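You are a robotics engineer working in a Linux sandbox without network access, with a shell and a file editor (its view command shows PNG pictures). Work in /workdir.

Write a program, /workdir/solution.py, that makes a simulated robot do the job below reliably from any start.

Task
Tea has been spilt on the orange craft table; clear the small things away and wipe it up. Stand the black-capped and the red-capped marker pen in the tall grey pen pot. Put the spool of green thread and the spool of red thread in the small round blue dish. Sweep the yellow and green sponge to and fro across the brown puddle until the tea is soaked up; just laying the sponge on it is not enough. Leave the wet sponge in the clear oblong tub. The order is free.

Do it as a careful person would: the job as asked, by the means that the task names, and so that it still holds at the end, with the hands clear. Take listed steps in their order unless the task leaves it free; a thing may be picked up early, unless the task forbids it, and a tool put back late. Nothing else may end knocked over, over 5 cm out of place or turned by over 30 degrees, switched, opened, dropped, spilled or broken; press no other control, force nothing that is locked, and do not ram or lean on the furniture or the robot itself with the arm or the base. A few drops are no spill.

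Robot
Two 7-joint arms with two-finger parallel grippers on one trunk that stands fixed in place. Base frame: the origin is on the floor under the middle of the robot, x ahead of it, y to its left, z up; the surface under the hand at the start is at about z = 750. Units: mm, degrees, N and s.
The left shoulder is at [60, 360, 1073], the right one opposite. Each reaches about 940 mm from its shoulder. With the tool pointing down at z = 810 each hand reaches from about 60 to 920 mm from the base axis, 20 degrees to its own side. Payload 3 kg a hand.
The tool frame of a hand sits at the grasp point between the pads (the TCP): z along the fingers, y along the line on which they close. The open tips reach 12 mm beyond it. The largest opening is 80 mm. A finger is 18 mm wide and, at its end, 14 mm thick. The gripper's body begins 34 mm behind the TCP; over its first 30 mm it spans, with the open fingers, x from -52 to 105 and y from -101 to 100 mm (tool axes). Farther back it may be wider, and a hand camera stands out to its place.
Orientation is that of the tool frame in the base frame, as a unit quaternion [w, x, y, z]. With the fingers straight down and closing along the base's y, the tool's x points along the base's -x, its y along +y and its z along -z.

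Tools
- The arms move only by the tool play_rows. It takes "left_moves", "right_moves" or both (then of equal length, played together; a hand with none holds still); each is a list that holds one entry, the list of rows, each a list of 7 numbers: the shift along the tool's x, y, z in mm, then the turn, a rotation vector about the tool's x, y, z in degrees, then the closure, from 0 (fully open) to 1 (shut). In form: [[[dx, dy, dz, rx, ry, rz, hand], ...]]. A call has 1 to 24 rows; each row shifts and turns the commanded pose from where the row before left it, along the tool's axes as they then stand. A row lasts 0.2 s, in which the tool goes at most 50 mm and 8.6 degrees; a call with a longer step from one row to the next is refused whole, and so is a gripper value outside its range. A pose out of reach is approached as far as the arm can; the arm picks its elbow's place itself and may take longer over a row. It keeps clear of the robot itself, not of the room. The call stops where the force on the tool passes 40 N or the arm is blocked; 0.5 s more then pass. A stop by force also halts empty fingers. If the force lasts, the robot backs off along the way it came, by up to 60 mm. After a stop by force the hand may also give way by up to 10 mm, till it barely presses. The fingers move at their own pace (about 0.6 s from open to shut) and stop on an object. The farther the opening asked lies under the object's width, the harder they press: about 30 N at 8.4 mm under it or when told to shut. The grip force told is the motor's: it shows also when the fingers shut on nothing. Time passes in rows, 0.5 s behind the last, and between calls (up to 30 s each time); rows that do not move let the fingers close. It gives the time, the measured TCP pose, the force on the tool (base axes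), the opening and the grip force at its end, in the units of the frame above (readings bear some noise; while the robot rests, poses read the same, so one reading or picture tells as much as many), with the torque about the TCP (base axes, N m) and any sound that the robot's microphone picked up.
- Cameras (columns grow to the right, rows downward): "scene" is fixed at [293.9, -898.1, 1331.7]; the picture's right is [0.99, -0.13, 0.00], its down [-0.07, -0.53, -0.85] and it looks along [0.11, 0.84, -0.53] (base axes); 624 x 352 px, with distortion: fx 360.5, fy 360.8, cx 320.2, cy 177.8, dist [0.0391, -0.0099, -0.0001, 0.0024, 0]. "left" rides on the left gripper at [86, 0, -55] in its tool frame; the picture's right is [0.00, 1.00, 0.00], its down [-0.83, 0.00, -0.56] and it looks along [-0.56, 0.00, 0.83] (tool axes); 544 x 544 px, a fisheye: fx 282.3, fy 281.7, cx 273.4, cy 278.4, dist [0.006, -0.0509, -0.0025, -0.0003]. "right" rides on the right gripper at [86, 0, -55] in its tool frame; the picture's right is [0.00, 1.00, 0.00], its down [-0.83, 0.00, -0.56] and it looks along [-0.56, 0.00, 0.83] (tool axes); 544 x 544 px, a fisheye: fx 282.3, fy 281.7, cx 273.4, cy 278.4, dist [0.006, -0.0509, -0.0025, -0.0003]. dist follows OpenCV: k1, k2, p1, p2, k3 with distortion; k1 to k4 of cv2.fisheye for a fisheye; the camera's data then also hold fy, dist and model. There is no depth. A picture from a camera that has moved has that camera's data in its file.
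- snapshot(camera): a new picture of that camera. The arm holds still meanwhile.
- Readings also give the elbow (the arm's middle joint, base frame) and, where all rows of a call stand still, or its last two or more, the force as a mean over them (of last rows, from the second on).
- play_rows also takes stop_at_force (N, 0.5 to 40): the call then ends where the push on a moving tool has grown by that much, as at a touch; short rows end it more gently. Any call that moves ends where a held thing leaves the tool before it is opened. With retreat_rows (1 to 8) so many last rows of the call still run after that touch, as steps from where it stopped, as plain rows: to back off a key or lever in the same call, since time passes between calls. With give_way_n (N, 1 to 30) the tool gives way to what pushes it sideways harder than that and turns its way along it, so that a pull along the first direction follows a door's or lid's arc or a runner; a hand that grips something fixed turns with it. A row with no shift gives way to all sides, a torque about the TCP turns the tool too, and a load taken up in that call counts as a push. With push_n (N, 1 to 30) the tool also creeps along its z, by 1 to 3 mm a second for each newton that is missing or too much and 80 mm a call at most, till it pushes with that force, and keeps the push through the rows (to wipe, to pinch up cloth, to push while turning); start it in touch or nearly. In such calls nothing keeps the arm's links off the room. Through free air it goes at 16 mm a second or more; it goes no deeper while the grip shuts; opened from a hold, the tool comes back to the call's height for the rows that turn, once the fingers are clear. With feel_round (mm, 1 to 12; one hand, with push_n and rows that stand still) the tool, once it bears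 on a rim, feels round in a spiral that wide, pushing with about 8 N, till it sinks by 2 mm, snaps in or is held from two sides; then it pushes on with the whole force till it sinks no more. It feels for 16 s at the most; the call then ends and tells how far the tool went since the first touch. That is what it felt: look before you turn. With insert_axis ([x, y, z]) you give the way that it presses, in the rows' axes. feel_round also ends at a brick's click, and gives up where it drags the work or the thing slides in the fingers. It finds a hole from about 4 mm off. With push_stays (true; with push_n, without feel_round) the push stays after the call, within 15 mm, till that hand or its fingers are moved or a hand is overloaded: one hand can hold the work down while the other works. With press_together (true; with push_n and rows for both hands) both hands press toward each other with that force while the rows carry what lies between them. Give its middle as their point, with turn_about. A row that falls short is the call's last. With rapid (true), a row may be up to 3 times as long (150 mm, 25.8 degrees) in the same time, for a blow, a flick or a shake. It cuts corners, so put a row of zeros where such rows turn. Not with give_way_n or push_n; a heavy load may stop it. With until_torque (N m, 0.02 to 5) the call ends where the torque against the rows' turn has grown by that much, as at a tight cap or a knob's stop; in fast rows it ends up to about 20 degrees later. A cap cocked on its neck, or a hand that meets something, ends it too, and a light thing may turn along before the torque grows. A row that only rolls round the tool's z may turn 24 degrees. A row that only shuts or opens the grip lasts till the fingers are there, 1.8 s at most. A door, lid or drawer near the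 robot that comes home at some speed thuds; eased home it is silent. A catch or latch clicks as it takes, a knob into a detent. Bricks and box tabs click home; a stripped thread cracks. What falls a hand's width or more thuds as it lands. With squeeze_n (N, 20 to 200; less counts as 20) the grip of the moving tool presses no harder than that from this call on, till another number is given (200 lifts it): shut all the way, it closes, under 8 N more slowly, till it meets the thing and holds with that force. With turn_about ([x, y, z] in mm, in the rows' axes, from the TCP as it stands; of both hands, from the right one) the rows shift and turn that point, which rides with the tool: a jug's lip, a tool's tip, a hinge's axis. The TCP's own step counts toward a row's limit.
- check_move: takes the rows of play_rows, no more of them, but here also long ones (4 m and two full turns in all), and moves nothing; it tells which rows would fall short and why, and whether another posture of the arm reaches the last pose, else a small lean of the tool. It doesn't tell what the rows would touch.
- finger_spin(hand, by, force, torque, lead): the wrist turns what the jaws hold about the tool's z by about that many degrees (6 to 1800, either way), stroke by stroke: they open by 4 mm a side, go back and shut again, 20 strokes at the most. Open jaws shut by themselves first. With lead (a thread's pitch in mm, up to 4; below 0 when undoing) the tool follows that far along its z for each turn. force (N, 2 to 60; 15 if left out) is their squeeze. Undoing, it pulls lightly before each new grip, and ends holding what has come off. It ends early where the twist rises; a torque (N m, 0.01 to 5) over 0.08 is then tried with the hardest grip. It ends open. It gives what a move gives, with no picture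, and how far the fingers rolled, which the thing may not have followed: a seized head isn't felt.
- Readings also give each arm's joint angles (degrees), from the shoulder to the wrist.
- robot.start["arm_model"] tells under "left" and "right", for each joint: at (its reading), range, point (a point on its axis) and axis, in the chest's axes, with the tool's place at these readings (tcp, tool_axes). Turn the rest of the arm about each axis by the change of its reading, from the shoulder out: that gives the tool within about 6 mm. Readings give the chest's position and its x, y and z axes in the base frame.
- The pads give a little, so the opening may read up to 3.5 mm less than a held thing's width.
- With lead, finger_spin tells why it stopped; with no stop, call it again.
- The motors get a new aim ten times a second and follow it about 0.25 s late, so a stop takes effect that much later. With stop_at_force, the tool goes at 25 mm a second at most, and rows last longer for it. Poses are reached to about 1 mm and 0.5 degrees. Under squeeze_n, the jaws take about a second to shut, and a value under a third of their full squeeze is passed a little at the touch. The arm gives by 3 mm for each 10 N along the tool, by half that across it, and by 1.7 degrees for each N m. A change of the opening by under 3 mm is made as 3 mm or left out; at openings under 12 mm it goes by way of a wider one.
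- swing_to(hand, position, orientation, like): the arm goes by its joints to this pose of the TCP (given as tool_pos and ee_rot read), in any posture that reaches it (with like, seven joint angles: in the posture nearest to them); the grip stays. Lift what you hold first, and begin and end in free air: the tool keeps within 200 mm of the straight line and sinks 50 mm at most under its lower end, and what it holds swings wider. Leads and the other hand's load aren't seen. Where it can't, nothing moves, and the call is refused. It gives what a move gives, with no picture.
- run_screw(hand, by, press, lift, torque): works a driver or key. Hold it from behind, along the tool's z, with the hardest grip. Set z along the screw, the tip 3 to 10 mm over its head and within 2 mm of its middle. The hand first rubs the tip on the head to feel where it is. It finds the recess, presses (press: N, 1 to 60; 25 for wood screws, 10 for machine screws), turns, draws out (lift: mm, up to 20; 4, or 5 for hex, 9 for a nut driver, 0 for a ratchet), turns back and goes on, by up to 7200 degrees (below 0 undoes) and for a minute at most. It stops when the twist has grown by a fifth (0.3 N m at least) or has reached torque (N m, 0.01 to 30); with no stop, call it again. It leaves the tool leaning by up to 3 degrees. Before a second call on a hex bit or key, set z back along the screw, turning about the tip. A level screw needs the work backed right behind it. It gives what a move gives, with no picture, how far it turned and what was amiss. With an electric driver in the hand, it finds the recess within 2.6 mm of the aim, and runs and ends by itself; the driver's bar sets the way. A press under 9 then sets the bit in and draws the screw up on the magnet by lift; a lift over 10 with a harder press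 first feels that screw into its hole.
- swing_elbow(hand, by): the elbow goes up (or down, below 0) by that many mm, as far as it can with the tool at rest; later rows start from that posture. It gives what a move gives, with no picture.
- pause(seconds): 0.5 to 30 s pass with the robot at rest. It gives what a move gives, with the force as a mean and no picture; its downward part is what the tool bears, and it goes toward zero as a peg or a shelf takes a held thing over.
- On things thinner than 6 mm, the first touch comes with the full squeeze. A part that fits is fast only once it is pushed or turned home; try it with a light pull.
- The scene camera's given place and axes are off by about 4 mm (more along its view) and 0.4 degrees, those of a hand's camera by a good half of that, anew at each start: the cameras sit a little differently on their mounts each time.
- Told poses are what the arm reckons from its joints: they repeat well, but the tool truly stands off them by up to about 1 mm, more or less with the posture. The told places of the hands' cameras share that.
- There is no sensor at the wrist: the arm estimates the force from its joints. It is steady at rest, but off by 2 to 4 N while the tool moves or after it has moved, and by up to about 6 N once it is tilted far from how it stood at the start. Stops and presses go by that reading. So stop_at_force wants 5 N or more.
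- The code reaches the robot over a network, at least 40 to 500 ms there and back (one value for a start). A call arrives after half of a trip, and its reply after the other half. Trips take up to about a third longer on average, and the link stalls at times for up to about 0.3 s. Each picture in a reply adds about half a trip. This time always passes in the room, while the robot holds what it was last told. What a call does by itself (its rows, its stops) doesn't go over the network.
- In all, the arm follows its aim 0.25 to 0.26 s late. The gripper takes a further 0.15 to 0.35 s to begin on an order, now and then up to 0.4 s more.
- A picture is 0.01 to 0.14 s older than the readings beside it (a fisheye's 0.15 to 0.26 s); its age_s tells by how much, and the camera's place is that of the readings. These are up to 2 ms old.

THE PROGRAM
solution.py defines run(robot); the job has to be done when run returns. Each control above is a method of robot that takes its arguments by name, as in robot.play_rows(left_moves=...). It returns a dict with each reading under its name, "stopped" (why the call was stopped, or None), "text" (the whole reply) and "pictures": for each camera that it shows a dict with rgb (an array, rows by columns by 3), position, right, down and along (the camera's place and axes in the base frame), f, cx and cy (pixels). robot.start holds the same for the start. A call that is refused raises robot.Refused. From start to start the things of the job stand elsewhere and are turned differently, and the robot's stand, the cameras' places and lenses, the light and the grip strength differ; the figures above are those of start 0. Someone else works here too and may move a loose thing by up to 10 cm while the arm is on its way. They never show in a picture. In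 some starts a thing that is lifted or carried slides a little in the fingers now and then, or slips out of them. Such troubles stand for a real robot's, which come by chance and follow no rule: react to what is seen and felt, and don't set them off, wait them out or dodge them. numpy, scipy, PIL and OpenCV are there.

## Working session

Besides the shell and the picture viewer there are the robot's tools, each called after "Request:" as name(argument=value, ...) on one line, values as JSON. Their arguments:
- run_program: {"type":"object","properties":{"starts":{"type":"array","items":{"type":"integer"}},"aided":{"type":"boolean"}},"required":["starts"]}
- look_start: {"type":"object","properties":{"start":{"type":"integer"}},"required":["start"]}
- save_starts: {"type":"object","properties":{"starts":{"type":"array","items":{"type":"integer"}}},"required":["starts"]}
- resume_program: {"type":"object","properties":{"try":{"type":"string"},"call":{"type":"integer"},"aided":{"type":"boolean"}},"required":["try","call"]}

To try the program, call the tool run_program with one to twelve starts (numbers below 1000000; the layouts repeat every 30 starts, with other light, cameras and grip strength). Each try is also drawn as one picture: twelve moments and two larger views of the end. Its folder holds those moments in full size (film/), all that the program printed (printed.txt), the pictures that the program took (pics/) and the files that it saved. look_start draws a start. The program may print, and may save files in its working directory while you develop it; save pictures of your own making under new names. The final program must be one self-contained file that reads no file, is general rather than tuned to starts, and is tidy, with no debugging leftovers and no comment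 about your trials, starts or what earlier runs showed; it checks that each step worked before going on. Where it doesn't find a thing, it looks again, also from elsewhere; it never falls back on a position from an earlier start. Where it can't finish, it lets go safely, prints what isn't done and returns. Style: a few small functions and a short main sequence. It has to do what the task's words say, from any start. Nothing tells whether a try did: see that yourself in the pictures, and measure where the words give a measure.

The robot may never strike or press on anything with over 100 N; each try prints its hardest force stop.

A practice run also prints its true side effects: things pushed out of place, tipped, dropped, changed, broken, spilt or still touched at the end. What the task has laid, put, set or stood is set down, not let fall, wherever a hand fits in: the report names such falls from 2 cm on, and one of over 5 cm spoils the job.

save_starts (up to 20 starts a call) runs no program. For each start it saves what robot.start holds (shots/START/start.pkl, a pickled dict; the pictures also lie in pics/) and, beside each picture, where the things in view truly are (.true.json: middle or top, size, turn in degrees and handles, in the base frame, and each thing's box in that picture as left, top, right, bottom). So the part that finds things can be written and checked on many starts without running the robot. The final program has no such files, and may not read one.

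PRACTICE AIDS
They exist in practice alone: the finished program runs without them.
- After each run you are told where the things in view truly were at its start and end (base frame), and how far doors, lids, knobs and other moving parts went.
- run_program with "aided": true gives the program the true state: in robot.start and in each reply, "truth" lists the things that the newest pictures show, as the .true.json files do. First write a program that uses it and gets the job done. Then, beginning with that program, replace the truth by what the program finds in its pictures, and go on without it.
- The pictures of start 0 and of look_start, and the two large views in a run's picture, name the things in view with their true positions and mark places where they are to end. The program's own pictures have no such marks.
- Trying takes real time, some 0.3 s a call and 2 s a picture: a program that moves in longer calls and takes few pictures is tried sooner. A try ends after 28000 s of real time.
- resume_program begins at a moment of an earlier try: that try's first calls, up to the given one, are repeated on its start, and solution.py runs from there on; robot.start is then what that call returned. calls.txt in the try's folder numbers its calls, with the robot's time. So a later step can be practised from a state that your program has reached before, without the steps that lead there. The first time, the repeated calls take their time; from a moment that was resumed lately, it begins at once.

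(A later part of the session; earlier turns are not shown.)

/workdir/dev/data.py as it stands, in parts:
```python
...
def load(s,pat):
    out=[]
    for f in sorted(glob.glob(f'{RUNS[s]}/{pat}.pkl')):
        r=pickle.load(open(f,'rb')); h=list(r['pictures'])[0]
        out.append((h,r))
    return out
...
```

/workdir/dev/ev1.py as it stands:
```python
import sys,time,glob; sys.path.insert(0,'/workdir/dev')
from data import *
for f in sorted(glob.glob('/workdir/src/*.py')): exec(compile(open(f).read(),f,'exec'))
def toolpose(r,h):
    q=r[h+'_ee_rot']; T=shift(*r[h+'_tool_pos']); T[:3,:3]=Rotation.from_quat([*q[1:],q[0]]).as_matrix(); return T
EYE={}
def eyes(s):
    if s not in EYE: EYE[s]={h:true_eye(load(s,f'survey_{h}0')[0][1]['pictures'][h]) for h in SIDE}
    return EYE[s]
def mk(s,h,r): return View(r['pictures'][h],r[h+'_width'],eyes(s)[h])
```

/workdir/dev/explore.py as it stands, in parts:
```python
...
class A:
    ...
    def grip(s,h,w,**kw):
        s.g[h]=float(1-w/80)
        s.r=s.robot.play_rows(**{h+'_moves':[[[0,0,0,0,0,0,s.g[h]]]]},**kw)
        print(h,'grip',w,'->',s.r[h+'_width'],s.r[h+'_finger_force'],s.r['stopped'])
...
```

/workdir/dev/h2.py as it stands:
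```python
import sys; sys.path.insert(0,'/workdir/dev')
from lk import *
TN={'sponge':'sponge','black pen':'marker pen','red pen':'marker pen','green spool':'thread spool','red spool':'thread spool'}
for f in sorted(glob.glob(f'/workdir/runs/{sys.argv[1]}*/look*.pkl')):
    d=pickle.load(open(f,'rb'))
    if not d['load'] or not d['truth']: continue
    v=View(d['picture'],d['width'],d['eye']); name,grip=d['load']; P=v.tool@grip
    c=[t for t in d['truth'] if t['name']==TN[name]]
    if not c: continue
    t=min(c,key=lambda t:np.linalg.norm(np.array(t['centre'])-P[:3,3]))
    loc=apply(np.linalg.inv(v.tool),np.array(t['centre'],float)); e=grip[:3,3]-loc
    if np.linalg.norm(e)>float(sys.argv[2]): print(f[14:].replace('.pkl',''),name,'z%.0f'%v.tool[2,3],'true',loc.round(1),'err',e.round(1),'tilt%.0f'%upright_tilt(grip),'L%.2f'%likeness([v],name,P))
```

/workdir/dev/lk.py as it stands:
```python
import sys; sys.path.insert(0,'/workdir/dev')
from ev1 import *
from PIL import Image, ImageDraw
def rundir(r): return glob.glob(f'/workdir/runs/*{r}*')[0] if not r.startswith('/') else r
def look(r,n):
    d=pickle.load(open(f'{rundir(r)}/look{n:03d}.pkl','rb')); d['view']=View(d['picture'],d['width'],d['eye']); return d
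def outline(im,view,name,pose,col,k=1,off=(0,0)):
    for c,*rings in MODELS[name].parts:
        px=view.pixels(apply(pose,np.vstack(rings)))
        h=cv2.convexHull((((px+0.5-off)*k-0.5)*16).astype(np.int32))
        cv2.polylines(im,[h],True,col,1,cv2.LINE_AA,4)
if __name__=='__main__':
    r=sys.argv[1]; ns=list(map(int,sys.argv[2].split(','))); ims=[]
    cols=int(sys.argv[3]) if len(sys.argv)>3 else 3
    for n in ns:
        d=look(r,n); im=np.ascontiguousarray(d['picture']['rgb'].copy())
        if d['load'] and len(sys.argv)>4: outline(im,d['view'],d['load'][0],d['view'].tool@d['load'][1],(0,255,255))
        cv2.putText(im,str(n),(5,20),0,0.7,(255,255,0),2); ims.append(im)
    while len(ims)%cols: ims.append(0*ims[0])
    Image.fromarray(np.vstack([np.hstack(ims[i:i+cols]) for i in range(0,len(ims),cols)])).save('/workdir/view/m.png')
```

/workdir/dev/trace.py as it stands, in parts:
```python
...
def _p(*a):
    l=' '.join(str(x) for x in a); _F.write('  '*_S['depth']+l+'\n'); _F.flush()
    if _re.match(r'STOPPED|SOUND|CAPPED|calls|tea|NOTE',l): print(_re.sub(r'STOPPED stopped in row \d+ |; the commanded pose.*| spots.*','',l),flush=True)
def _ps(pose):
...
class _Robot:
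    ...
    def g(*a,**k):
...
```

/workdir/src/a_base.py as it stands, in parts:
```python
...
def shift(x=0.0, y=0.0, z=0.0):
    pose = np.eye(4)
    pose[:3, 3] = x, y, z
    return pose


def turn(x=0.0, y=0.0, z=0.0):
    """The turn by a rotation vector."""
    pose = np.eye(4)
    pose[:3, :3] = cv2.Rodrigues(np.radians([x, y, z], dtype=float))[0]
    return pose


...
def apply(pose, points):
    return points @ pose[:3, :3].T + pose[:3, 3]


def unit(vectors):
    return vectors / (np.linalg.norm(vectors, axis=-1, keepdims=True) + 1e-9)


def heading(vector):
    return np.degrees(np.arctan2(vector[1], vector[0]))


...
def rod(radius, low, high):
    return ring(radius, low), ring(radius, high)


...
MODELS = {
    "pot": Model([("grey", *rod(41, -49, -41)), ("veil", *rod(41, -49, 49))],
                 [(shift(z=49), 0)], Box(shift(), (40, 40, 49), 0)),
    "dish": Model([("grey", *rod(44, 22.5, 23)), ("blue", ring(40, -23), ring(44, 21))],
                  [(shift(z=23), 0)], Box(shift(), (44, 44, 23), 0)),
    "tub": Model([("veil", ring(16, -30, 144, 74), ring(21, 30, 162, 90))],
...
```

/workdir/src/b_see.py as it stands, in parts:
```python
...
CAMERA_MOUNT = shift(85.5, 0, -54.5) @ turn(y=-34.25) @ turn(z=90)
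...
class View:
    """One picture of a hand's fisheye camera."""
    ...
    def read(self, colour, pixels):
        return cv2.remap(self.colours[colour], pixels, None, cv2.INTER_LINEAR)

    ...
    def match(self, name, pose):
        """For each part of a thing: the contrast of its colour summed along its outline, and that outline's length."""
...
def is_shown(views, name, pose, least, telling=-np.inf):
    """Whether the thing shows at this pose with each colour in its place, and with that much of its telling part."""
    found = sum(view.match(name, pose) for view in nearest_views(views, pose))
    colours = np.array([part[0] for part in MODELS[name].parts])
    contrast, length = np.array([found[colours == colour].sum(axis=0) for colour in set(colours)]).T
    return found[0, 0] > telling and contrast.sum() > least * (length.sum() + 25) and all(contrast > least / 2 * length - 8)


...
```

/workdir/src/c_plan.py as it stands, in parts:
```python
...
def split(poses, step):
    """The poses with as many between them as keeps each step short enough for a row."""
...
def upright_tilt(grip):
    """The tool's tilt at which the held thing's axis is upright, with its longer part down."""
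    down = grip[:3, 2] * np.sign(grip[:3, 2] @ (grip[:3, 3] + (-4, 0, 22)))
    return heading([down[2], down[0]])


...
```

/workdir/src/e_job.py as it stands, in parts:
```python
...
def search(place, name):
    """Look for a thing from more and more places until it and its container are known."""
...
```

Request:
run_program(starts=[156,157,158,159,160,161,166,168,169], aided=true)

```text
start 156: the program ran to its end; ended at 424 s after 201 calls; force stops 0; side effects: none; picture: runs/019_start156/film.png
truly, at the start (base frame, mm): marker pen middle [511.0, 437.0, 759.0], turned 126.0 degrees; pen pot middle [486.0, 580.0, 799.0], turned -6.0 degrees; marker pen middle [478.0, 257.0, 759.0], turned 4.0 degrees; thread spool middle [443.0, 48.0, 771.0], turned -38.0 degrees; dish for yarn ends middle [568.0, -441.0, 773.0], turned -168.0 degrees; thread spool middle [703.0, -213.0, 771.0], turned -160.0 degrees; sponge middle [370.0, -56.0, 766.0]; plastic tub middle [408.0, -230.0, 780.0], turned -174.0 degrees
truly, at the end (base frame, mm): marker pen middle [475.0, 568.0, 820.0], turned -134.0 degrees; pen pot middle [486.0, 580.0, 799.0], turned -6.0 degrees; marker pen middle [479.0, 599.0, 821.0], turned -72.0 degrees; thread spool middle [552.0, -440.0, 779.0], turned -38.0 degrees; dish for yarn ends middle [568.0, -441.0, 773.0], turned -168.0 degrees; thread spool middle [586.0, -441.0, 779.0], turned -175.0 degrees; sponge middle [400.0, -231.0, 770.0]; plastic tub middle [408.0, -230.0, 780.0], turned -174.0 degrees; yarn skein middle [695.0, -455.0, 798.0], turned 90.0 degrees; lint roller middle [700.0, -675.0, 776.0], turned 174.0 degrees; red yarn middle [695.0, 611.0, 753.0]
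truly, parts that move: dial turns from 0 (shut) to 355 (open) degrees: 0 at the start, 0 to 0 on the way, 0 at the end
tea 1200
tea 27
tea 0
done
calls 201 pictures 50 cpu 76

start 157: the program ran to its end; ended at 721 s after 572 calls; force stops 0; side effects: none; picture: runs/019_start157/film.png
truly, at the start (base frame, mm): marker pen middle [373.0, 364.0, 759.0], turned 119.0 degrees; pen pot middle [389.0, 536.0, 799.0], turned -67.0 degrees; marker pen middle [567.0, 194.0, 759.0], turned -44.0 degrees; thread spool middle [602.0, -445.0, 771.0], turned 145.0 degrees; dish for yarn ends middle [456.0, -482.0, 773.0], turned -113.0 degrees; thread spool middle [474.0, -105.0, 771.0], turned -56.0 degrees; sponge middle [301.0, -179.0, 766.0]; plastic tub middle [336.0, -630.0, 780.0], turned 6.0 degrees; punch needle middle [801.0, 183.0, 764.0], turned 171.0 degrees; punch needle middle [799.0, 214.0, 764.0], turned 168.0 degrees; punch needle middle [792.0, 249.0, 764.0], turned 170.0 degrees; white yarn scrap middle [799.0, 250.0, 760.0]; red yarn scrap middle [811.0, 218.0, 758.0]
truly, at the end (base frame, mm): marker pen middle [404.0, 526.0, 820.0], turned -62.0 degrees; pen pot middle [384.0, 524.0, 799.0], turned -70.0 degrees; marker pen middle [389.0, 513.0, 818.0], turned -52.0 degrees; thread spool middle [435.0, -482.0, 779.0], turned 144.0 degrees; dish for yarn ends middle [456.0, -482.0, 773.0], turned -113.0 degrees; thread spool middle [471.0, -486.0, 779.0], turned -53.0 degrees; sponge middle [328.0, -630.0, 770.0]; plastic tub middle [336.0, -630.0, 780.0], turned 6.0 degrees; yarn skein middle [564.0, 600.0, 790.0], turned 90.0 degrees; yarn skein middle [595.0, -655.0, 798.0], turned 90.0 degrees; red yarn middle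 [595.0, 411.0, 753.0]; yarn skein middle [689.0, 630.0, 790.0], turned 90.0 degrees
tea 1284
tea 0
(left hand): the force on the tool changed by as much as was asked
trying again: the pot is no longer under the black pen
trying again: the left hand has no way there
trying again: the left hand has no way there
trying again: the left hand has no way there
trying again: the left hand has no way there
done
calls 572 pictures 89 cpu 177

start 158: the program ran to its end; ended at 387 s after 174 calls; force stops 0; side effects: none; picture: runs/019_start158/film.png
truly, at the start (base frame, mm): marker pen middle [684.0, 220.0, 759.0], turned 47.0 degrees; pen pot middle [654.0, 691.0, 799.0], turned 159.0 degrees; marker pen middle [784.0, 530.0, 759.0], turned 126.0 degrees; thread spool middle [931.0, -325.0, 771.0], turned 63.0 degrees; dish for yarn ends middle [784.0, -283.0, 773.0], turned 89.0 degrees; thread spool middle [604.0, -63.0, 771.0], turned -130.0 degrees; sponge middle [778.0, -104.0, 766.0]; plastic tub middle [674.0, -553.0, 780.0], turned -46.0 degrees
truly, at the end (base frame, mm): marker pen middle [664.0, 685.0, 818.0], turned -29.0 degrees; pen pot middle [654.0, 692.0, 799.0], turned 159.0 degrees; marker pen middle [673.0, 702.0, 820.0], turned -41.0 degrees; thread spool middle [792.0, -297.0, 779.0], turned 3.0 degrees; dish for yarn ends middle [784.0, -283.0, 773.0], turned 89.0 degrees; thread spool middle [774.0, -267.0, 779.0], turned 170.0 degrees; sponge middle [665.0, -544.0, 770.0]; plastic tub middle [673.0, -552.0, 780.0], turned -46.0 degrees
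tea 1194
(left hand): the held thing left the tool
tea 0
done
calls 174 pictures 45 cpu 67

start 159: the program ran to its end; ended at 396 s after 168 calls; force stops 0; side effects: none; picture: runs/019_start159/film.png
truly, at the start (base frame, mm): marker pen middle [623.0, 339.0, 759.0], turned 112.0 degrees; pen pot middle [734.0, 509.0, 799.0], turned 30.0 degrees; marker pen middle [777.0, 307.0, 759.0], turned 57.0 degrees; thread spool middle [693.0, -211.0, 771.0], turned 85.0 degrees; dish for yarn ends middle [669.0, -356.0, 773.0], turned 95.0 degrees; thread spool middle [890.0, -393.0, 771.0], turned 28.0 degrees; sponge middle [562.0, -161.0, 766.0]; plastic tub middle [726.0, -565.0, 780.0], turned 123.0 degrees
truly, at the end (base frame, mm): marker pen middle [723.0, 501.0, 818.0], turned -119.0 degrees; pen pot middle [731.0, 512.0, 799.0], turned 30.0 degrees; marker pen middle [711.0, 530.0, 827.0], turned -42.0 degrees; thread spool middle [648.0, -354.0, 779.0], turned 89.0 degrees; dish for yarn ends middle [669.0, -356.0, 773.0], turned 95.0 degrees; thread spool middle [685.0, -371.0, 779.0], turned -5.0 degrees; sponge middle [730.0, -571.0, 770.0]; plastic tub middle [726.0, -565.0, 780.0], turned 123.0 degrees
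truly, parts that move: dial turns from 0 (shut) to 355 (open) degrees: 0 at the start, 0 to 0 on the way, 0 at the end
tea 1228
(left hand): the force on the tool changed by as much as was asked
tea 0
(right hand): the held thing left the tool
done
calls 168 pictures 43 cpu 71

start 160: the program ran to its end; ended at 330 s after 158 calls; force stops 0; side effects: none; picture: runs/019_start160/film.png
truly, at the start (base frame, mm): marker pen middle [753.0, 502.0, 759.0], turned -120.0 degrees; pen pot middle [622.0, 655.0, 799.0], turned 18.0 degrees; marker pen middle [595.0, 259.0, 759.0], turned 8.0 degrees; thread spool middle [662.0, -52.0, 771.0], turned 79.0 degrees; dish for yarn ends middle [604.0, -510.0, 773.0], turned 167.0 degrees; thread spool middle [640.0, -115.0, 771.0], turned 45.0 degrees; sponge middle [742.0, -70.0, 766.0]; plastic tub middle [610.0, -359.0, 780.0], turned 6.0 degrees
truly, at the end (base frame, mm): marker pen middle [615.0, 645.0, 818.0], turned -120.0 degrees; pen pot middle [622.0, 655.0, 799.0], turned 18.0 degrees; marker pen middle [600.0, 673.0, 822.0], turned -43.0 degrees; thread spool middle [617.0, -508.0, 779.0], turned 79.0 degrees; dish for yarn ends middle [604.0, -510.0, 773.0], turned 167.0 degrees; thread spool middle [586.0, -514.0, 779.0], turned 46.0 degrees; sponge middle [602.0, -359.0, 770.0]; plastic tub middle [610.0, -359.0, 780.0], turned 6.0 degrees
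tea 1103
tea 0
done
calls 158 pictures 41 cpu 60

start 161: the program ran to its end; ended at 472 s after 203 calls; force stops 0; side effects: none; picture: runs/019_start161/film.png
truly, at the start (base frame, mm): marker pen middle [567.0, 151.0, 759.0], turned 120.0 degrees; pen pot middle [552.0, 665.0, 799.0], turned 1.0 degrees; marker pen middle [643.0, 303.0, 759.0], turned 118.0 degrees; thread spool middle [816.0, -282.0, 771.0], turned -26.0 degrees; dish for yarn ends middle [668.0, -366.0, 773.0], turned 86.0 degrees; thread spool middle [570.0, -34.0, 771.0], turned 19.0 degrees; sponge middle [563.0, -141.0, 766.0]; plastic tub middle [702.0, -517.0, 780.0], turned 178.0 degrees
truly, at the end (base frame, mm): marker pen middle [543.0, 657.0, 818.0], turned -134.0 degrees; pen pot middle [552.0, 665.0, 799.0], turned 1.0 degrees; marker pen middle [540.0, 689.0, 822.0], turned -86.0 degrees; thread spool middle [684.0, -366.0, 779.0], turned -29.0 degrees; dish for yarn ends middle [668.0, -366.0, 773.0], turned 86.0 degrees; thread spool middle [651.0, -365.0, 779.0], turned 19.0 degrees; sponge middle [692.0, -516.0, 770.0]; plastic tub middle [702.0, -517.0, 780.0], turned 178.0 degrees
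tea 1229
trying again: the fingers missed the red pen
(left hand): the held thing left the tool
tea 22
tea 0
done
calls 203 pictures 53 cpu 90

start 166: the program ran to its end; ended at 406 s after 165 calls; force stops 0; side effects: none; picture: runs/019_start166/film.png
truly, at the start (base frame, mm): marker pen middle [624.0, 54.0, 759.0], turned -71.0 degrees; pen pot middle [602.0, 622.0, 799.0], turned -96.0 degrees; marker pen middle [811.0, 224.0, 759.0], turned 76.0 degrees; thread spool middle [606.0, -293.0, 771.0], turned 179.0 degrees; dish for yarn ends middle [689.0, -389.0, 773.0], turned 127.0 degrees; thread spool middle [697.0, -183.0, 771.0], turned 173.0 degrees; sponge middle [840.0, -132.0, 766.0]; plastic tub middle [663.0, -578.0, 780.0], turned -85.0 degrees
truly, at the end (base frame, mm): marker pen middle [605.0, 608.0, 819.0], turned -69.0 degrees; pen pot middle [601.0, 622.0, 799.0], turned -96.0 degrees; marker pen middle [576.0, 615.0, 821.0], turned -41.0 degrees; thread spool middle [669.0, -385.0, 779.0], turned 179.0 degrees; dish for yarn ends middle [689.0, -389.0, 773.0], turned 127.0 degrees; thread spool middle [704.0, -388.0, 779.0], turned 173.0 degrees; sponge middle [663.0, -570.0, 770.0]; plastic tub middle [663.0, -578.0, 780.0], turned -85.0 degrees
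tea 1205
(left hand): the force on the tool changed by as much as was asked
tea 0
done
calls 165 pictures 42 cpu 64

start 168: the program ran to its end; ended at 512 s after 221 calls; force stops 0; side effects: none; picture: runs/019_start168/film.png
truly, at the start (base frame, mm): marker pen middle [727.0, 134.0, 759.0], turned 79.0 degrees; pen pot middle [541.0, 465.0, 799.0], turned 146.0 degrees; marker pen middle [640.0, 358.0, 759.0], turned -108.0 degrees; thread spool middle [725.0, -170.0, 771.0], turned -141.0 degrees; dish for yarn ends middle [713.0, -293.0, 773.0], turned -137.0 degrees; thread spool middle [562.0, -109.0, 771.0], turned 30.0 degrees; sponge middle [575.0, -199.0, 766.0]; plastic tub middle [557.0, -400.0, 780.0], turned -109.0 degrees
truly, at the end (base frame, mm): marker pen middle [528.0, 461.0, 818.0], turned -155.0 degrees; pen pot middle [541.0, 465.0, 799.0], turned 147.0 degrees; marker pen middle [527.0, 488.0, 822.0], turned -66.0 degrees; thread spool middle [729.0, -292.0, 779.0], turned -141.0 degrees; dish for yarn ends middle [713.0, -293.0, 773.0], turned -136.0 degrees; thread spool middle [700.0, -289.0, 779.0], turned -105.0 degrees; sponge middle [554.0, -408.0, 770.0]; plastic tub middle [557.0, -400.0, 780.0], turned -109.0 degrees
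tea 1222
(left hand): the force on the tool changed by as much as was asked
trying again: something is in the way of the red pen
(left hand): the force on the tool changed by as much as was asked
tea 9
tea 0
(right hand): the held thing left the tool
done
calls 221 pictures 58 cpu 101

start 169: the program ran to its end; ended at 546 s after 231 calls; force stops 0; side effects: none; picture: runs/019_start169/film.png
truly, at the start (base frame, mm): marker pen middle [647.0, 129.0, 759.0], turned 8.0 degrees; pen pot middle [568.0, 402.0, 799.0], turned -80.0 degrees; marker pen middle [762.0, 286.0, 759.0], turned -140.0 degrees; thread spool middle [715.0, -431.0, 771.0], turned -171.0 degrees; dish for yarn ends middle [714.0, -533.0, 773.0], turned 85.0 degrees; thread spool middle [751.0, -29.0, 771.0], turned -60.0 degrees; sponge middle [649.0, -118.0, 766.0]; plastic tub middle [544.0, -379.0, 780.0], turned 59.0 degrees
truly, at the end (base frame, mm): marker pen middle [565.0, 377.0, 818.0], turned -47.0 degrees; pen pot middle [559.0, 388.0, 799.0], turned -77.0 degrees; marker pen middle [578.0, 394.0, 819.0], turned -58.0 degrees; thread spool middle [730.0, -534.0, 779.0], turned -171.0 degrees; dish for yarn ends middle [714.0, -533.0, 773.0], turned 85.0 degrees; thread spool middle [696.0, -537.0, 779.0], turned -61.0 degrees; sponge middle [540.0, -386.0, 770.0]; plastic tub middle [544.0, -379.0, 780.0], turned 59.0 degrees
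truly, parts that move: dial turns from 0 (shut) to 355 (open) degrees: 0 at the start, 0 to 0 on the way, 0 at the end
tea 1029
trying again: the black pen is not between the fingers
(left hand): the force on the tool changed by as much as was asked
trying again: the pot is no longer under the red pen
tea 20
tea 0
done
calls 231 pictures 64 cpu 120
```

```bash
cd /workdir && g(){ sed -E 's/STOPPED stopped in row [0-9]+ \((left|right) hand\): /STOP /; s/; the commanded pose.*//; s/ model b.*//' | cut -c1-175; }; echo 157; grep -n "PUT_AWAY\|SET_ASIDE\|!!" runs/019_start157/trace.txt | head -30 | cut -c1-100; sed -n 24,50p runs/019_start157/trace.txt | g | cut -c1-220
```

```text
157
24:PUT_AWAY ['black pen']  (call 13, cpu 22)
38:SET_ASIDE ['left']  (call 21, cpu 23)
48:PUT_AWAY ['black pen']  (call 28, cpu 25)
90:SET_ASIDE ['left']  (call 64, cpu 27)
100:PUT_AWAY ['black pen']  (call 71, cpu 28)
142:SET_ASIDE ['left']  (call 107, cpu 30)
152:PUT_AWAY ['black pen']  (call 114, cpu 31)
194:SET_ASIDE ['left']  (call 150, cpu 32)
204:PUT_AWAY ['black pen']  (call 157, cpu 34)
246:SET_ASIDE ['left']  (call 193, cpu 36)
256:PUT_AWAY ['black pen']  (call 200, cpu 37)
298:SET_ASIDE ['left']  (call 236, cpu 39)
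308:PUT_AWAY ['black pen']  (call 243, cpu 40)
350:SET_ASIDE ['left']  (call 279, cpu 42)
360:PUT_AWAY ['black pen']  (call 286, cpu 43)
402:SET_ASIDE ['left']  (call 322, cpu 44)
412:PUT_AWAY ['red pen']  (call 329, cpu 45)
445:PUT_AWAY ['green spool']  (call 348, cpu 49)
483:PUT_AWAY ['red spool']  (call 369, cpu 55)
539:  SET_ASIDE ['right']  (call 412, cpu 66)
551:PUT_AWAY ['sponge']  (call 423, cpu 72)
604:PUT_AWAY ['black pen']  (call 456, cpu 96)
670:    !! let_down Setback('the pot is no longer under the black pen')
671:  !! put_away Setback('the pot is no longer under the black pen')
674:  SET_ASIDE ['left']  (call 509, cpu 103)
677:    !! best_option OutOfReach('the left hand has no way there')
678:    !! set_aside OutOfReach('the left hand has no way there')
679:  !! recover OutOfReach('the left hand has no way there')
681:  SET_ASIDE ['left']  (call 510, cpu 112)
684:    !! best_option OutOfReach('the left hand has no way there')
PUT_AWAY ['black pen']  (call 13, cpu 22)
  PICK ['left', 'black pen']  (call 13, cpu 22)
    option c84 (378,354,767) lean(26,14) yaw-62 op46
    #15 t47 l move n8 -> (378,355,867) lean(27,14) yaw-62 err1.1 ok F[ 2 -2 -2] w80.1/0.1 q5-7 [-30  50 -27]
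    glance ['left', 'black pen']
      #16 look 7 left 
      find black pen: (373.1,363.7,759.0) z[-0.48,0.88,0.00] L0.84 err [ 0.1 -0.3  0. ]
    option c71 (378,355,767) lean(26,14) yaw-61 op46
    #18 t53 l move{'stop_at_force': 10} n2 -> (379,355,767) lean(26,14) yaw-61 err0.7 ok F[ 0  0 -2] w45.8/0.0 q5-7 [-43  37 -13]
    glance ['left', 'black pen']
      #19 look 8 left 
      find black pen: (373.7,363.5,759.0) z[-0.47,0.88,0.00] L0.72 err [ 0.7 -0.5  0. ]
    #20 fingers 0 -> w15.7 f27.3
    #21 t56 l move{'step': 20} n1 -> (378,355,796) lean(26,14) yaw-61 err0.3 ok F[ 0  0 -3] w15.7/27.0 q5-7 [-39  40 -17]
SET_ASIDE ['left']  (call 21, cpu 23)
  held black pen: [ 4.9  0.  11.5] tilt60.0 -> [ 1.7  0.  13.8] tilt60.3 L0.72
  #22 look 9 left pot L0.54
  option c7 (334,323,769) lean(26,15) yaw-60 op44
  #24 t59 l move n3 -> (334,323,815) lean(26,15) yaw-60 err0.4 ok F[ 0  0 -1] w15.7/27.6 q5-7 [-32  42 -16]
  LET_DOWN ['left']  (call 24, cpu 25)
    #25 t62 l move{'stop_at_force': 10} n2 -> (334,323,776) lean(26,15) yaw-60 err0.5 ok F[1 0 0] w15.7/27.1 q5-7 [-39  37  -9]
    #26 t63 l move{'step': 1.5, 'stop_at_force': 6} n1 -> (334,322,769) lean(26,15) yaw-60 err0.4 ok F[ 1  0 -1] w15.7/26.7 q5-7 [-40  36  -8]
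    #27 fingers 44 -> w43.8 f0.2
    #28 t66 l move{'step': 25} n2 -> (334,323,815) lean(26,15) yaw-60 err0.3 ok F[-1 -2 -2] w43.8/0.1 q5-7 [-31  42 -16]
PUT_AWAY ['black pen']  (call 28, cpu 25)
  PICK ['left', 'black pen']  (call 28, cpu 25)
    check: left hand would fall short: row 6, 7, 8, 9, 10, 11, 12, 13, 14 (row 6: joint 4 at its end (1 is at the shoulder); short by 3.0 mm and 6.0 degrees; another posture o
```

```bash
cd /workdir && g(){ sed -E 's/STOPPED stopped in row [0-9]+ \((left|right) hand\): /STOP /; s/; the commanded pose.*//; s/ q5-7.*//' | cut -c1-175; }; for r in 159 168 169; do echo == $r; grep -m1 -B10 -A10 "force on the tool" runs/019_start$r/trace.txt | g; done
```

```text
== 159
  option c62 (714,528,867) lean(-42,-42) yaw-45 op32
  #44 t110 l move n8 -> (713,528,1017) lean(-18,-18) yaw-45 err0.7 ok F[ 0 -3  2] w19.2/35.7
  glance ['left', 'pot']
    held red pen: [38.   0.  28.7] tilt62.0 -> [33.6  0.  34.8] tilt70.1 L0.72
    #45 look 14 left pot L0.68
    find pot: (732.5,509.5,799.0) z[0.00,0.00,1.00] L0.70 err [-1.5  0.5  0. ]
  option c52 (704,538,866) lean(-47,-47) yaw-45 op32
  LET_DOWN ['left', 'pot']  (call 46, cpu 27)
    #47 t114 l move n1 -> (705,538,1016) lean(-48,-47) yaw-45 err1.2 ok F[ 1 -3  2] w19.2/36.1
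    #48 t121 l move{'stop_at_force': 10} n2 -> (703,538,873) lean(-47,-47) yaw-45 err0.7 ok F[ 1 -3  2] w19.2/36.2
    STOP the force on the tool changed by as much as was asked
    #49 t122 l move{'step': 1.5, 'stop_at_force': 6} n1 -> (703,538,872) lean(-47,-47) yaw-45 err6.6 SHORT of (704,538,866) lean(-47,-47) yaw-45 F[ 2 -4  3] w19.2/35.9
    held red pen NOT SEEN L0.27
    #50 look 15 left pot L0.31
    #51 fingers 32 -> w32.2 f0.1
    #52 t128 l move{'step': 25} n2 -> (712,528,1016) lean(-18,-18) yaw-45 err1.3 ok F[ 1 -2  2] w32.2/0.1
  inspect ['left', 'red pen']
    #53 look 16 left 
    find pot: (729.8,512.6,799.0) z[0.00,0.00,1.00] L0.72 err [-1.2  0.6  0. ]
    find red pen: (710.5,530.9,825.5) z[-0.01,0.02,1.00] L0.64 err [-0.5  0.9 -1.5]
PUT_AWAY ['green spool']  (call 53, cpu 28)
== 168
    find pot: (540.6,463.6,799.0) z[0.00,0.00,1.00] L0.77 err [-0.4 -1.4  0. ]
  option c37 (544,498,868) lean(-30,30) yaw-135 op32
  #46 t115 l move n3 -> (544,498,1017) lean(-17,18) yaw-135 err0.1 ok F[ 3  0 -1] w19.4/31.8
  glance ['left', 'pot']
    held red pen: [17.6 -0.  47.2] tilt47.7 -> [17.  -0.  47.7] tilt47.3 L0.43
    #47 look 15 left pot L0.71
    find pot: (540.6,463.6,799.0) z[0.00,0.00,1.00] L0.71 err [-0.4 -1.4  0. ]
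  option c37 (545,499,868) lean(-30,30) yaw-135 op32
  LET_DOWN ['left', 'pot']  (call 48, cpu 32)
    #49 t119 l move n1 -> (545,499,1018) lean(-30,30) yaw-135 err0.2 ok F[ 2 -1  1] w19.4/32.4
    STOP the force on the tool changed by as much as was asked
    #50 t123 l move{'stop_at_force': 10} n2 -> (545,499,962) lean(-30,30) yaw-135 err87.5 SHORT of (545,499,875) lean(-30,30) yaw-135 F[3 0 0] w19.2/31.6
    !! let_down Setback('something is in the way of the red pen')
  !! put_away Setback('something is in the way of the red pen')
RECOVER []  (call 50, cpu 32)
  SET_ASIDE ['left']  (call 50, cpu 32)
    held red pen: [17.  -0.  47.7] tilt47.3 -> [27.   0.  42.8] tilt54.1 L0.48
    #51 look 16 left pot L0.63
    option c31 (553,649,777) lean(31,18) yaw-60 op44
    #53 t129 l move n9 -> (553,649,820) lean(31,18) yaw-60 err2.0 ok F[ 1 -2  0] w19.2/32.0
    LET_DOWN ['left']  (call 53, cpu 33)
== 169
  option c57 (580,425,867) lean(-41,23) yaw-120 op32
  #61 t163 l move n7 -> (580,425,1017) lean(-21,12) yaw-120 err0.5 ok F[ 2 -1 -1] w19.4/24.8
  glance ['left', 'pot']
    held red pen: [31.1  0.  36. ] tilt50.0 -> [19.5  0.  45.8] tilt38.4 L0.47
    #62 look 22 left pot L0.72
    find pot: (566.5,401.4,799.0) z[0.00,0.00,1.00] L0.72 err [-1.5 -0.6  0. ]
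  option c44 (583,430,868) lean(-31,18) yaw-120 op32
  LET_DOWN ['left', 'pot']  (call 63, cpu 47)
    #64 t167 l move n1 -> (583,430,1017) lean(-31,17) yaw-120 err0.5 ok F[-1 -1  1] w19.4/24.1
    #65 t174 l move{'stop_at_force': 10} n2 -> (583,430,878) lean(-31,18) yaw-120 err2.7 ok F[-1 -2  7] w19.4/24.5
    STOP the force on the tool changed by as much as was asked
    #66 t175 l move{'step': 1.5, 'stop_at_force': 6} n1 -> (582,430,877) lean(-31,18) yaw-120 err9.0 SHORT of (583,430,868) lean(-31,18) yaw-120 F[ 0  0 -1] w19.4/23.7
    held red pen: [19.5  0.  45.8] tilt38.4 -> [20.2  0.  45.4] tilt38.7 L0.38
    #67 look 23 left pot L0.09
    !! let_down Setback('the pot is no longer under the red pen')
  !! put_away Setback('the pot is no longer under the red pen')
RECOVER []  (call 67, cpu 47)
  #68 t178 l move{'step': 20} n1 -> (582,429,948) lean(-31,18) yaw-120 err1.5 ok F[ 0 -1 -1] w19.4/23.5
  SET_ASIDE ['left']  (call 68, cpu 47)
    held red pen: [20.2  0.  45.4] tilt38.7 -> [19.5  0.  45.7] tilt38.4 L0.46
    #69 look 24 left pot L0.08
```

```bash
cd /workdir && export OMP_NUM_THREADS=1; python3 dev/h2.py 019 4 | grep pen | cut -c1-130;  python3 - <<'EOF'
import sys; sys.path.insert(0,'dev')
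from lk import *
ims=[]
for r,n in (('019_start159',14),('019_start168',14),('019_start168',15),('019_start169',22),('019_start169',23),('019_start169',24)):
    d=look(r,n); k=2; off=np.array([150,100]); im=cv2.resize(d['picture']['rgb'][100:380,150:400],None,fx=k,fy=k,interpolation=cv2.INTER_CUBIC)
    outline(im,d['view'],d['load'][0],d['view'].tool@d['load'][1],(0,255,255),k,off); cv2.putText(im,r[-3:]+' %d'%n,(5,20),0,0.7,(255,255,0),2); ims.append(im)
Image.fromarray(np.vstack([np.hstack(ims[:3]),np.hstack(ims[3:])])).save('view/m.png')
EOF
```

```text
019_start156/look009 black pen z796 true [8.7 1.2 9.6] err [-4.2 -1.2  2.7] tilt76 L0.63
019_start156/look012 black pen z1018 true [30.1 -1.9 34.5] err [ 6.3  1.9 -3.8] tilt50 L0.55
019_start156/look013 black pen z868 true [30.2 -0.8 35.1] err [ 5.9  0.8 -4.1] tilt50 L0.33
019_start157/look009 black pen z796 true [ 5.6 -0.5 11.1] err [-3.9  0.5  2.8] tilt60 L0.72
019_start157/look018 black pen z797 true [ 5.9 -0.2 11.7] err [-4.8  0.2  3.7] tilt61 L0.73
019_start157/look021 black pen z796 true [ 5.8 -0.4 12. ] err [-4.7  0.4  3.5] tilt61 L0.73
019_start157/look024 black pen z796 true [ 5.3  0.1 11.2] err [-4.2 -0.1  3.4] tilt61 L0.73
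019_start157/look030 black pen z797 true [ 5.4 -0.2 11.9] err [-4.6  0.2  3.2] tilt61 L0.70
019_start157/look034 red pen z867 true [37.5 -1.8 27.7] err [1.  1.8 3.8] tilt60 L0.39
019_start157/look064 black pen z1018 true [18.4 -1.6 42.3] err [-16.5   1.6  12.5] tilt14 L0.53
019_start157/look065 black pen z1024 true [17.5 -1.5 43.1] err [-14.6   1.5  11.8] tilt16 L0.48
019_start157/look066 black pen z879 true [22.  -0.4 39.2] err [-10.9   0.4  11.6] tilt30 L0.47
019_start157/look067 black pen z949 true [22.4 -0.8 39.1] err [-11.6   0.8  11.9] tilt30 L0.47
019_start157/look068 black pen z949 true [22.3 -0.8 39.1] err [-11.6   0.8  11.9] tilt30 L0.47
019_start157/look069 black pen z949 true [21.9 -1.7 39.2] err [-11.3   1.7  12. ] tilt29 L0.47
019_start157/look070 black pen z949 true [21.9 -1.7 39.2] err [-11.    1.7  11.8] tilt30 L0.46
019_start157/look071 black pen z949 true [21.9 -1.7 39.2] err [-4.1  1.7  6.7] tilt37 L0.51
019_start158/look009 black pen z1018 true [31.  -0.4 35.8] err [-0.3  0.4  4.1] tilt50 L0.74
019_start158/look014 red pen z794 true [10.1  1.7  5. ] err [-2.5 -1.7  4. ] tilt89 L0.61
019_start159/look014 red pen z1016 true [35.1 -0.2 28. ] err [-1.5  0.2  6.8] tilt70 L0.72
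019_start159/look015 red pen z872 true [35.5  0.3 29. ] err [-1.9 -0.3  5.8] tilt70 L0.27
019_start160/look015 red pen z869 true [30.5 -2.4 36. ] err [0.6 2.4 3.8] tilt48 L0.36
019_start161/look022 red pen z1015 true [29.5 -1.4 36.3] err [0.1 1.4 4.8] tilt50 L0.68
019_start166/look009 black pen z1018 true [37.6 -1.8 28.2] err [-3.4  1.8  6.3] tilt69 L0.76
019_start166/look010 black pen z868 true [36.4 -1.7 28.2] err [-2.2  1.7  6.3] tilt69 L0.24
019_start166/look014 red pen z1017 true [37.2 -0.9 27.9] err [-3.1  0.9  6.8] tilt69 L0.72
019_start166/look015 red pen z867 true [36.4 -1.  27.7] err [-2.3  1.   7. ] tilt69 L0.26
019_start168/look014 red pen z1017 true [30.6 -1.  35.6] err [-13.1   1.   11.6] tilt48 L0.43
019_start168/look015 red pen z1017 true [30.  -1.3 35.1] err [-13.    1.3  12.7] tilt47 L0.43
019_start168/look016 red pen z962 true [30.1 -1.6 34.7] err [-3.1  1.6  8.2] tilt54 L0.48
019_start168/look026 red pen z869 true [31.1 -1.7 35.2] err [-0.5  1.7  4.4] tilt50 L0.36
019_start169/look022 red pen z1017 true [31.9  1.  36.2] err [-12.4  -1.    9.5] tilt38 L0.47
019_start169/look023 red pen z877 true [31.3  0.3 36.8] err [-11.1  -0.3   8.6] tilt39 L0.38
019_start169/look024 red pen z948 true [31.4  0.7 36. ] err [-11.9  -0.7   9.7] tilt38 L0.46
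```

View /workdir/view/m.png

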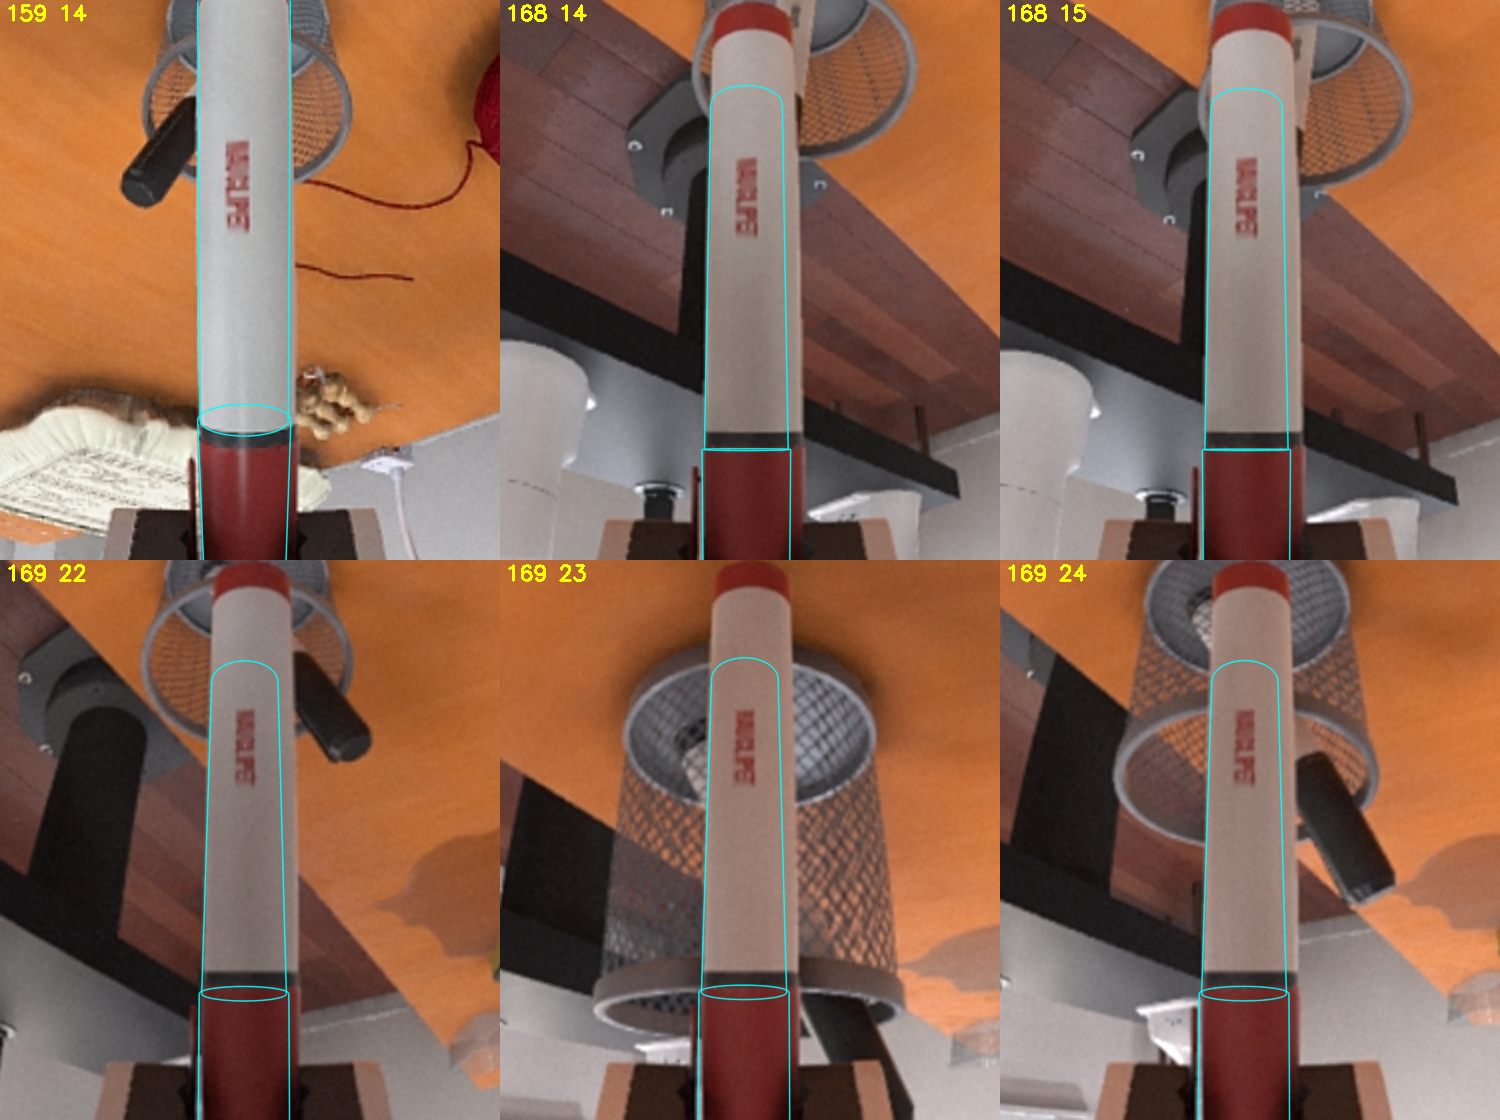

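```bash
cd /workdir && export OMP_NUM_THREADS=1 OPENBLAS_NUM_THREADS=1; cat > dev/h4.py <<'EOF'
# dataset of in-hand looks: sequences per pick, with the nominal grip
import sys,re; sys.path.insert(0,'dev')
from lk import *
TN={'black pen':'marker pen','red pen':'marker pen','green spool':'thread spool','red spool':'thread spool'}
seqs=[]
for r in sorted(sum([glob.glob('/workdir/runs/'+a+'*') for a in sys.argv[1:]],[])):
    L=open(r+('/trace.txt' if glob.glob(r+'/trace.txt') else '/printed.txt')).read().split('\n'); cur=None
    for i,l in enumerate(L):
        if 'PICK [' in l: cur=None
        m=re.search(r'held (\w+ \w+)(?:: \[(.*?)\] tilt(\S+) ->| NOT SEEN)',l)
        if not m: continue
        n=int(re.search(r'look (\d+)',L[i+1]).group(1)); d=pickle.load(open(f'{r}/look{n:03d}.pkl','rb')); name,g=d['load']
        if cur is None:
            if m.group(2):
                best=min((turn(y=s*(float(m.group(3))-upright_tilt(g)))@g for s in (1,-1)),key=lambda G:abs(upright_tilt(np.c_[G[:,:3],g[:,3]])-float(m.group(3))))
                best[:3,3]=[float(x) for x in m.group(2).split()]; g=best
            cur=dict(run=r[-12:],name=name,grip=g,looks=[]); seqs.append(cur)
        pic=d['picture']; cam=shift(*pic['position']); cam[:3,:3]=np.array([pic['right'],pic['down'],pic['along']]).T; tool=cam@np.linalg.inv(CAMERA_MOUNT)
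        c=[apply(np.linalg.inv(tool),np.array(t['centre'],float)) for t in d['truth'] or [] if t['name']==TN[name]]
        c=[x for x in c if abs(x[1])<5 and np.linalg.norm(x-cur['grip'][:3,3])<30]
        if c: cur['looks'].append(dict(n=n,picture=pic,width=d['width'],eye=d['eye'],true=min(c,key=lambda x:abs(x[1])),old=d['load'][1],z=tool[2,3]))
seqs=[s for s in seqs if s['looks']]
pickle.dump(seqs,open('/tmp/held.pkl','wb')); print(len(seqs),sum(len(s['looks']) for s in seqs)); print([t for t in d['truth'] if 'pen' in t['name'] or 'spool' in t['name']][:1])
for s in seqs:
    e=[np.linalg.norm((l['true']-s['grip'][:3,3])[[0,2]]) for l in s['looks']]
    if max(e)>4: print(s['run'],s['name'],s['grip'][:3,3].round(),[(l['n'],l['true'].round().tolist()) for l in s['looks']][:4])
EOF
python3 dev/h4.py 013 015 016 017 018 019
```

```text
179 363
[{'name': 'marker pen', 'centre': [565.0, 377.0, 818.0], 'size': [135.0, 20.0, 18.0], 'yaw': -47.0, 'tilt': 64, 'foot_top_z': [753.0, 883.0]}]
016_start151 black pen [31.  0. 36.] [(9, [27.0, 1.0, 37.0]), (10, [26.0, 0.0, 39.0])]
016_start151 red pen [38.  0. 29.] [(14, [33.0, -2.0, 35.0]), (15, [33.0, -1.0, 36.0])]
016_start164 black pen [31.  0. 36.] [(33, [28.0, -0.0, 40.0]), (34, [28.0, -0.0, 40.0])]
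017_start164 green spool [-19.   0.   6.] [(27, [-16.0, -0.0, 12.0]), (28, [-13.0, 0.0, 15.0]), (29, [-13.0, 0.0, 15.0]), (30, [-13.0, -0.0, 15.0])]
019_start157 black pen [20.  0. 44.] [(64, [18.0, -2.0, 42.0]), (65, [17.0, -2.0, 43.0]), (66, [22.0, -0.0, 39.0]), (67, [22.0, -1.0, 39.0])]
019_start161 black pen [31.  0. 36.] [(9, [27.0, -0.0, 37.0]), (10, [26.0, -1.0, 37.0])]
019_start168 red spool [ 0.  0. 24.] [(35, [-1.0, 0.0, 24.0]), (36, [-2.0, -2.0, 23.0]), (37, [27.0, -1.0, 32.0])]
```

```bash
cd /workdir && export OMP_NUM_THREADS=1 OPENBLAS_NUM_THREADS=1; python3 - <<'EOF'
s=open('dev/h4.py').read()
s=s.replace("c=[apply(np.linalg.inv(tool),np.array(t['centre'],float)) for t in d['truth'] or [] if t['name']==TN[name]]","""def axis(t):
            a=tool[:3,:3].T@(turn(z=t['yaw'])@turn(y=-t.get('tilt',0)))[:3,0]; b=tool[:3,:3].T@(turn(z=t['yaw'])@turn(y=t.get('tilt',0)))[:3,0]
            a=max((a,-a,b,-b),key=lambda v:v@cur['grip'][:3,2]); return a
        c=[np.r_[apply(np.linalg.inv(tool),np.array(t['centre'],float)),axis(t)] for t in d['truth'] or [] if t['name']==TN[name]]""")
s=s.replace("np.linalg.norm(x-cur","np.linalg.norm(x[:3]-cur").replace("(l['true']-s['grip']","(l['true'][:3]-s['grip']").replace("l['true'].round().tolist()","l['true'].round(2).tolist()").replace("[:4])","[:1])")
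open('dev/h4.py','w').write(s)
EOF
python3 dev/h4.py 013 015 016 017 018 019
cat > dev/h5.py <<'EOF'
import sys,time; sys.path.insert(0,'dev')
from lk import *
seqs=pickle.load(open('/tmp/held.pkl','rb'))
def plug(r,lo=-67):
    for n,c in (('black pen','black'),('red pen','red')):
        del MODELS[n].parts[2:]
        if r: MODELS[n].parts.append((c,*rod(r,lo,-59.5)))
def errs(name,G,t):
    if 'pen' not in name: return np.linalg.norm((G[:3,3]-t[:3])[[0,2]]),0
    s=np.sign(G[:3,2]@G[:3,3]) if np.linalg.norm(G[:3,3])>25 else -1
    return np.linalg.norm(((G[:3,3]+s*67*G[:3,2])-(t[:3]+s*67*t[3:]))[[0,2]]),abs((heading(G[[2,0],2])-heading(t[[5,3]])+180)%360-180)
def make(ka,kp,kt,ks,even):
    def held(view,name,grip):
        along=unit(grip[:3,2]*(1,0,1)); across=np.cross([0,1,0],along)
        def vary(a,p,t,s): return view.tool@shift(*a*along+p*across+(0,s,0))@turn(y=t)@grip
        def score(n):
            m=view.match(name,vary(*n))
            L=np.mean(m[:,0]/(m[:,1]+25)) if even else m[:,0].sum()/(m[:,1].sum()+25)
            return L-np.linalg.norm(np.multiply(n,(ka,kp,kt,ks)))
        n=np.array(max(product(range(-12,13,3),(0,),range(-24,25,3),(-0.8,0,0.8)),key=score),float)
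        r=minimize(lambda n:-score(n),n,method='Nelder-Mead',options=dict(initial_simplex=n+np.vstack([np.zeros(4),np.diag([1.5,1.5,2,0.5])]),xatol=0.2,fatol=1e-3,maxfev=200)).x
        P=vary(*r)
        if not is_shown([view],name,P,0.3): return None
        return np.linalg.inv(view.tool)@vary(*r[:3],0)
    return held
def test(label,fn,kinds,perturb,every=1):
    rng=np.random.default_rng(1); E=[]; t0=time.time(); bad=[]; none=0
    for s in seqs[::every]:
        if kinds not in s['name']: continue
        l=s['looks'][0]; v=l.setdefault('view',None) or View(l['picture'],l['width'],l['eye']); l['view']=v
        g=s['grip']
        if perturb: g=shift(*rng.uniform(-8,8)*g[:3,2]+rng.uniform(-3,3)*np.cross([0,1,0],g[:3,2]))@turn(y=rng.uniform(-14,14))@g
        G=fn(v,s['name'],g)
        if G is None: none+=1; G=g
        e=errs(s['name'],G,l['true']); E.append(e)
        if e[0]>7: bad.append('%s/%d:%.0f'%(s['run'][:3]+s['run'][-3:],l['n'],e[0]))
    E=np.array(E); print(label,'P' if perturb else '-','n%d none%d tip med %.1f p90 %.1f max %.1f | ang med %.1f p90 %.1f max %.1f | %.1fs'%(len(E),none,*np.percentile(E[:,0],(50,90,100)),*np.percentile(E[:,1],(50,90,100)),(time.time()-t0)/len(E)),bad[:6],flush=True)
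if __name__=='__main__':
    test('prior',lambda v,n,g:g,'pen',0)
    test('old',held_pose,'pen',0)
    for p in (0,1): test('y',make(.002,.015,.002,.01,0),'pen',p)
    plug(7.5)
    for p in (0,1): test('y plug',make(.002,.015,.002,.01,0),'pen',p)
    for p in (0,1): test('y plug even',make(.002,.015,.002,.01,1),'pen',p)
EOF
timeout 570 python3 dev/h5.py
```

```text
179 363
[{'name': 'marker pen', 'centre': [565.0, 377.0, 818.0], 'size': [135.0, 20.0, 18.0], 'yaw': -47.0, 'tilt': 64, 'foot_top_z': [753.0, 883.0]}]
016_start151 black pen [31.  0. 36.] [(9, [26.7, 0.53, 37.34, -0.79, 0.01, -0.62])]
016_start151 red pen [38.  0. 29.] [(14, [33.44, -2.14, 35.05, -0.82, 0.01, -0.58])]
016_start164 black pen [31.  0. 36.] [(33, [27.75, -0.14, 39.67, -0.77, 0.01, -0.64])]
017_start164 green spool [-19.   0.   6.] [(27, [-16.27, -0.34, 11.74, -0.14, 0.35, -0.93])]
019_start157 black pen [20.  0. 44.] [(64, [18.43, -1.57, 42.3, -0.64, -0.02, -0.77])]
019_start161 black pen [31.  0. 36.] [(9, [27.4, -0.33, 36.7, -0.78, 0.01, -0.63])]
019_start168 red spool [ 0.  0. 24.] [(35, [-1.32, 0.12, 23.92, 0.26, -0.97, -0.02])]
prior - n113 none0 tip med 1.8 p90 20.0 max 64.0 | ang med 0.4 p90 15.8 max 54.0 | 0.0s ['013104/15:18', '013111/19:58', '013111/21:15', '013113/14:14', '013119/10:41', '013119/12:44']
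old - n113 none0 tip med 4.2 p90 25.2 max 66.2 | ang med 1.7 p90 19.0 max 54.1 | 0.3s ['013103/8:25', '013104/15:11', '013111/19:60', '013111/21:13', '013113/14:13', '013119/10:38']
y - n113 none0 tip med 4.1 p90 21.2 max 64.3 | ang med 2.1 p90 16.7 max 55.8 | 0.5s ['013104/15:11', '013111/19:63', '013111/21:12', '013113/14:12', '013119/10:41', '013119/12:48']
y P n113 none0 tip med 4.1 p90 22.0 max 67.4 | ang med 2.3 p90 16.7 max 55.2 | 0.4s ['013104/15:11', '013105/8:8', '013111/19:61', '013111/21:15', '013113/14:12', '013119/8:9']
y plug - n113 none0 tip med 3.5 p90 21.2 max 63.9 | ang med 1.6 p90 16.5 max 53.9 | 0.6s ['013104/15:11', '013111/19:61', '013111/21:14', '013113/14:13', '013119/10:41', '013119/12:48']
y plug P n113 none0 tip med 3.7 p90 21.9 max 66.4 | ang med 2.0 p90 16.4 max 54.6 | 0.5s ['013104/15:11', '013105/8:8', '013111/19:59', '013111/21:17', '013113/14:12', '013119/8:9']
y plug even - n113 none0 tip med 2.8 p90 21.5 max 61.3 | ang med 1.1 p90 17.2 max 52.7 | 0.6s ['013104/15:12', '013111/19:59', '013111/21:16', '013113/14:14', '013119/10:41', '013119/12:48']
y plug even P n113 none0 tip med 3.1 p90 23.1 max 61.7 | ang med 1.7 p90 16.5 max 53.2 | 0.7s ['013104/15:13', '013111/19:55', '013111/21:17', '013113/14:23', '013119/8:10', '013119/10:48']
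```

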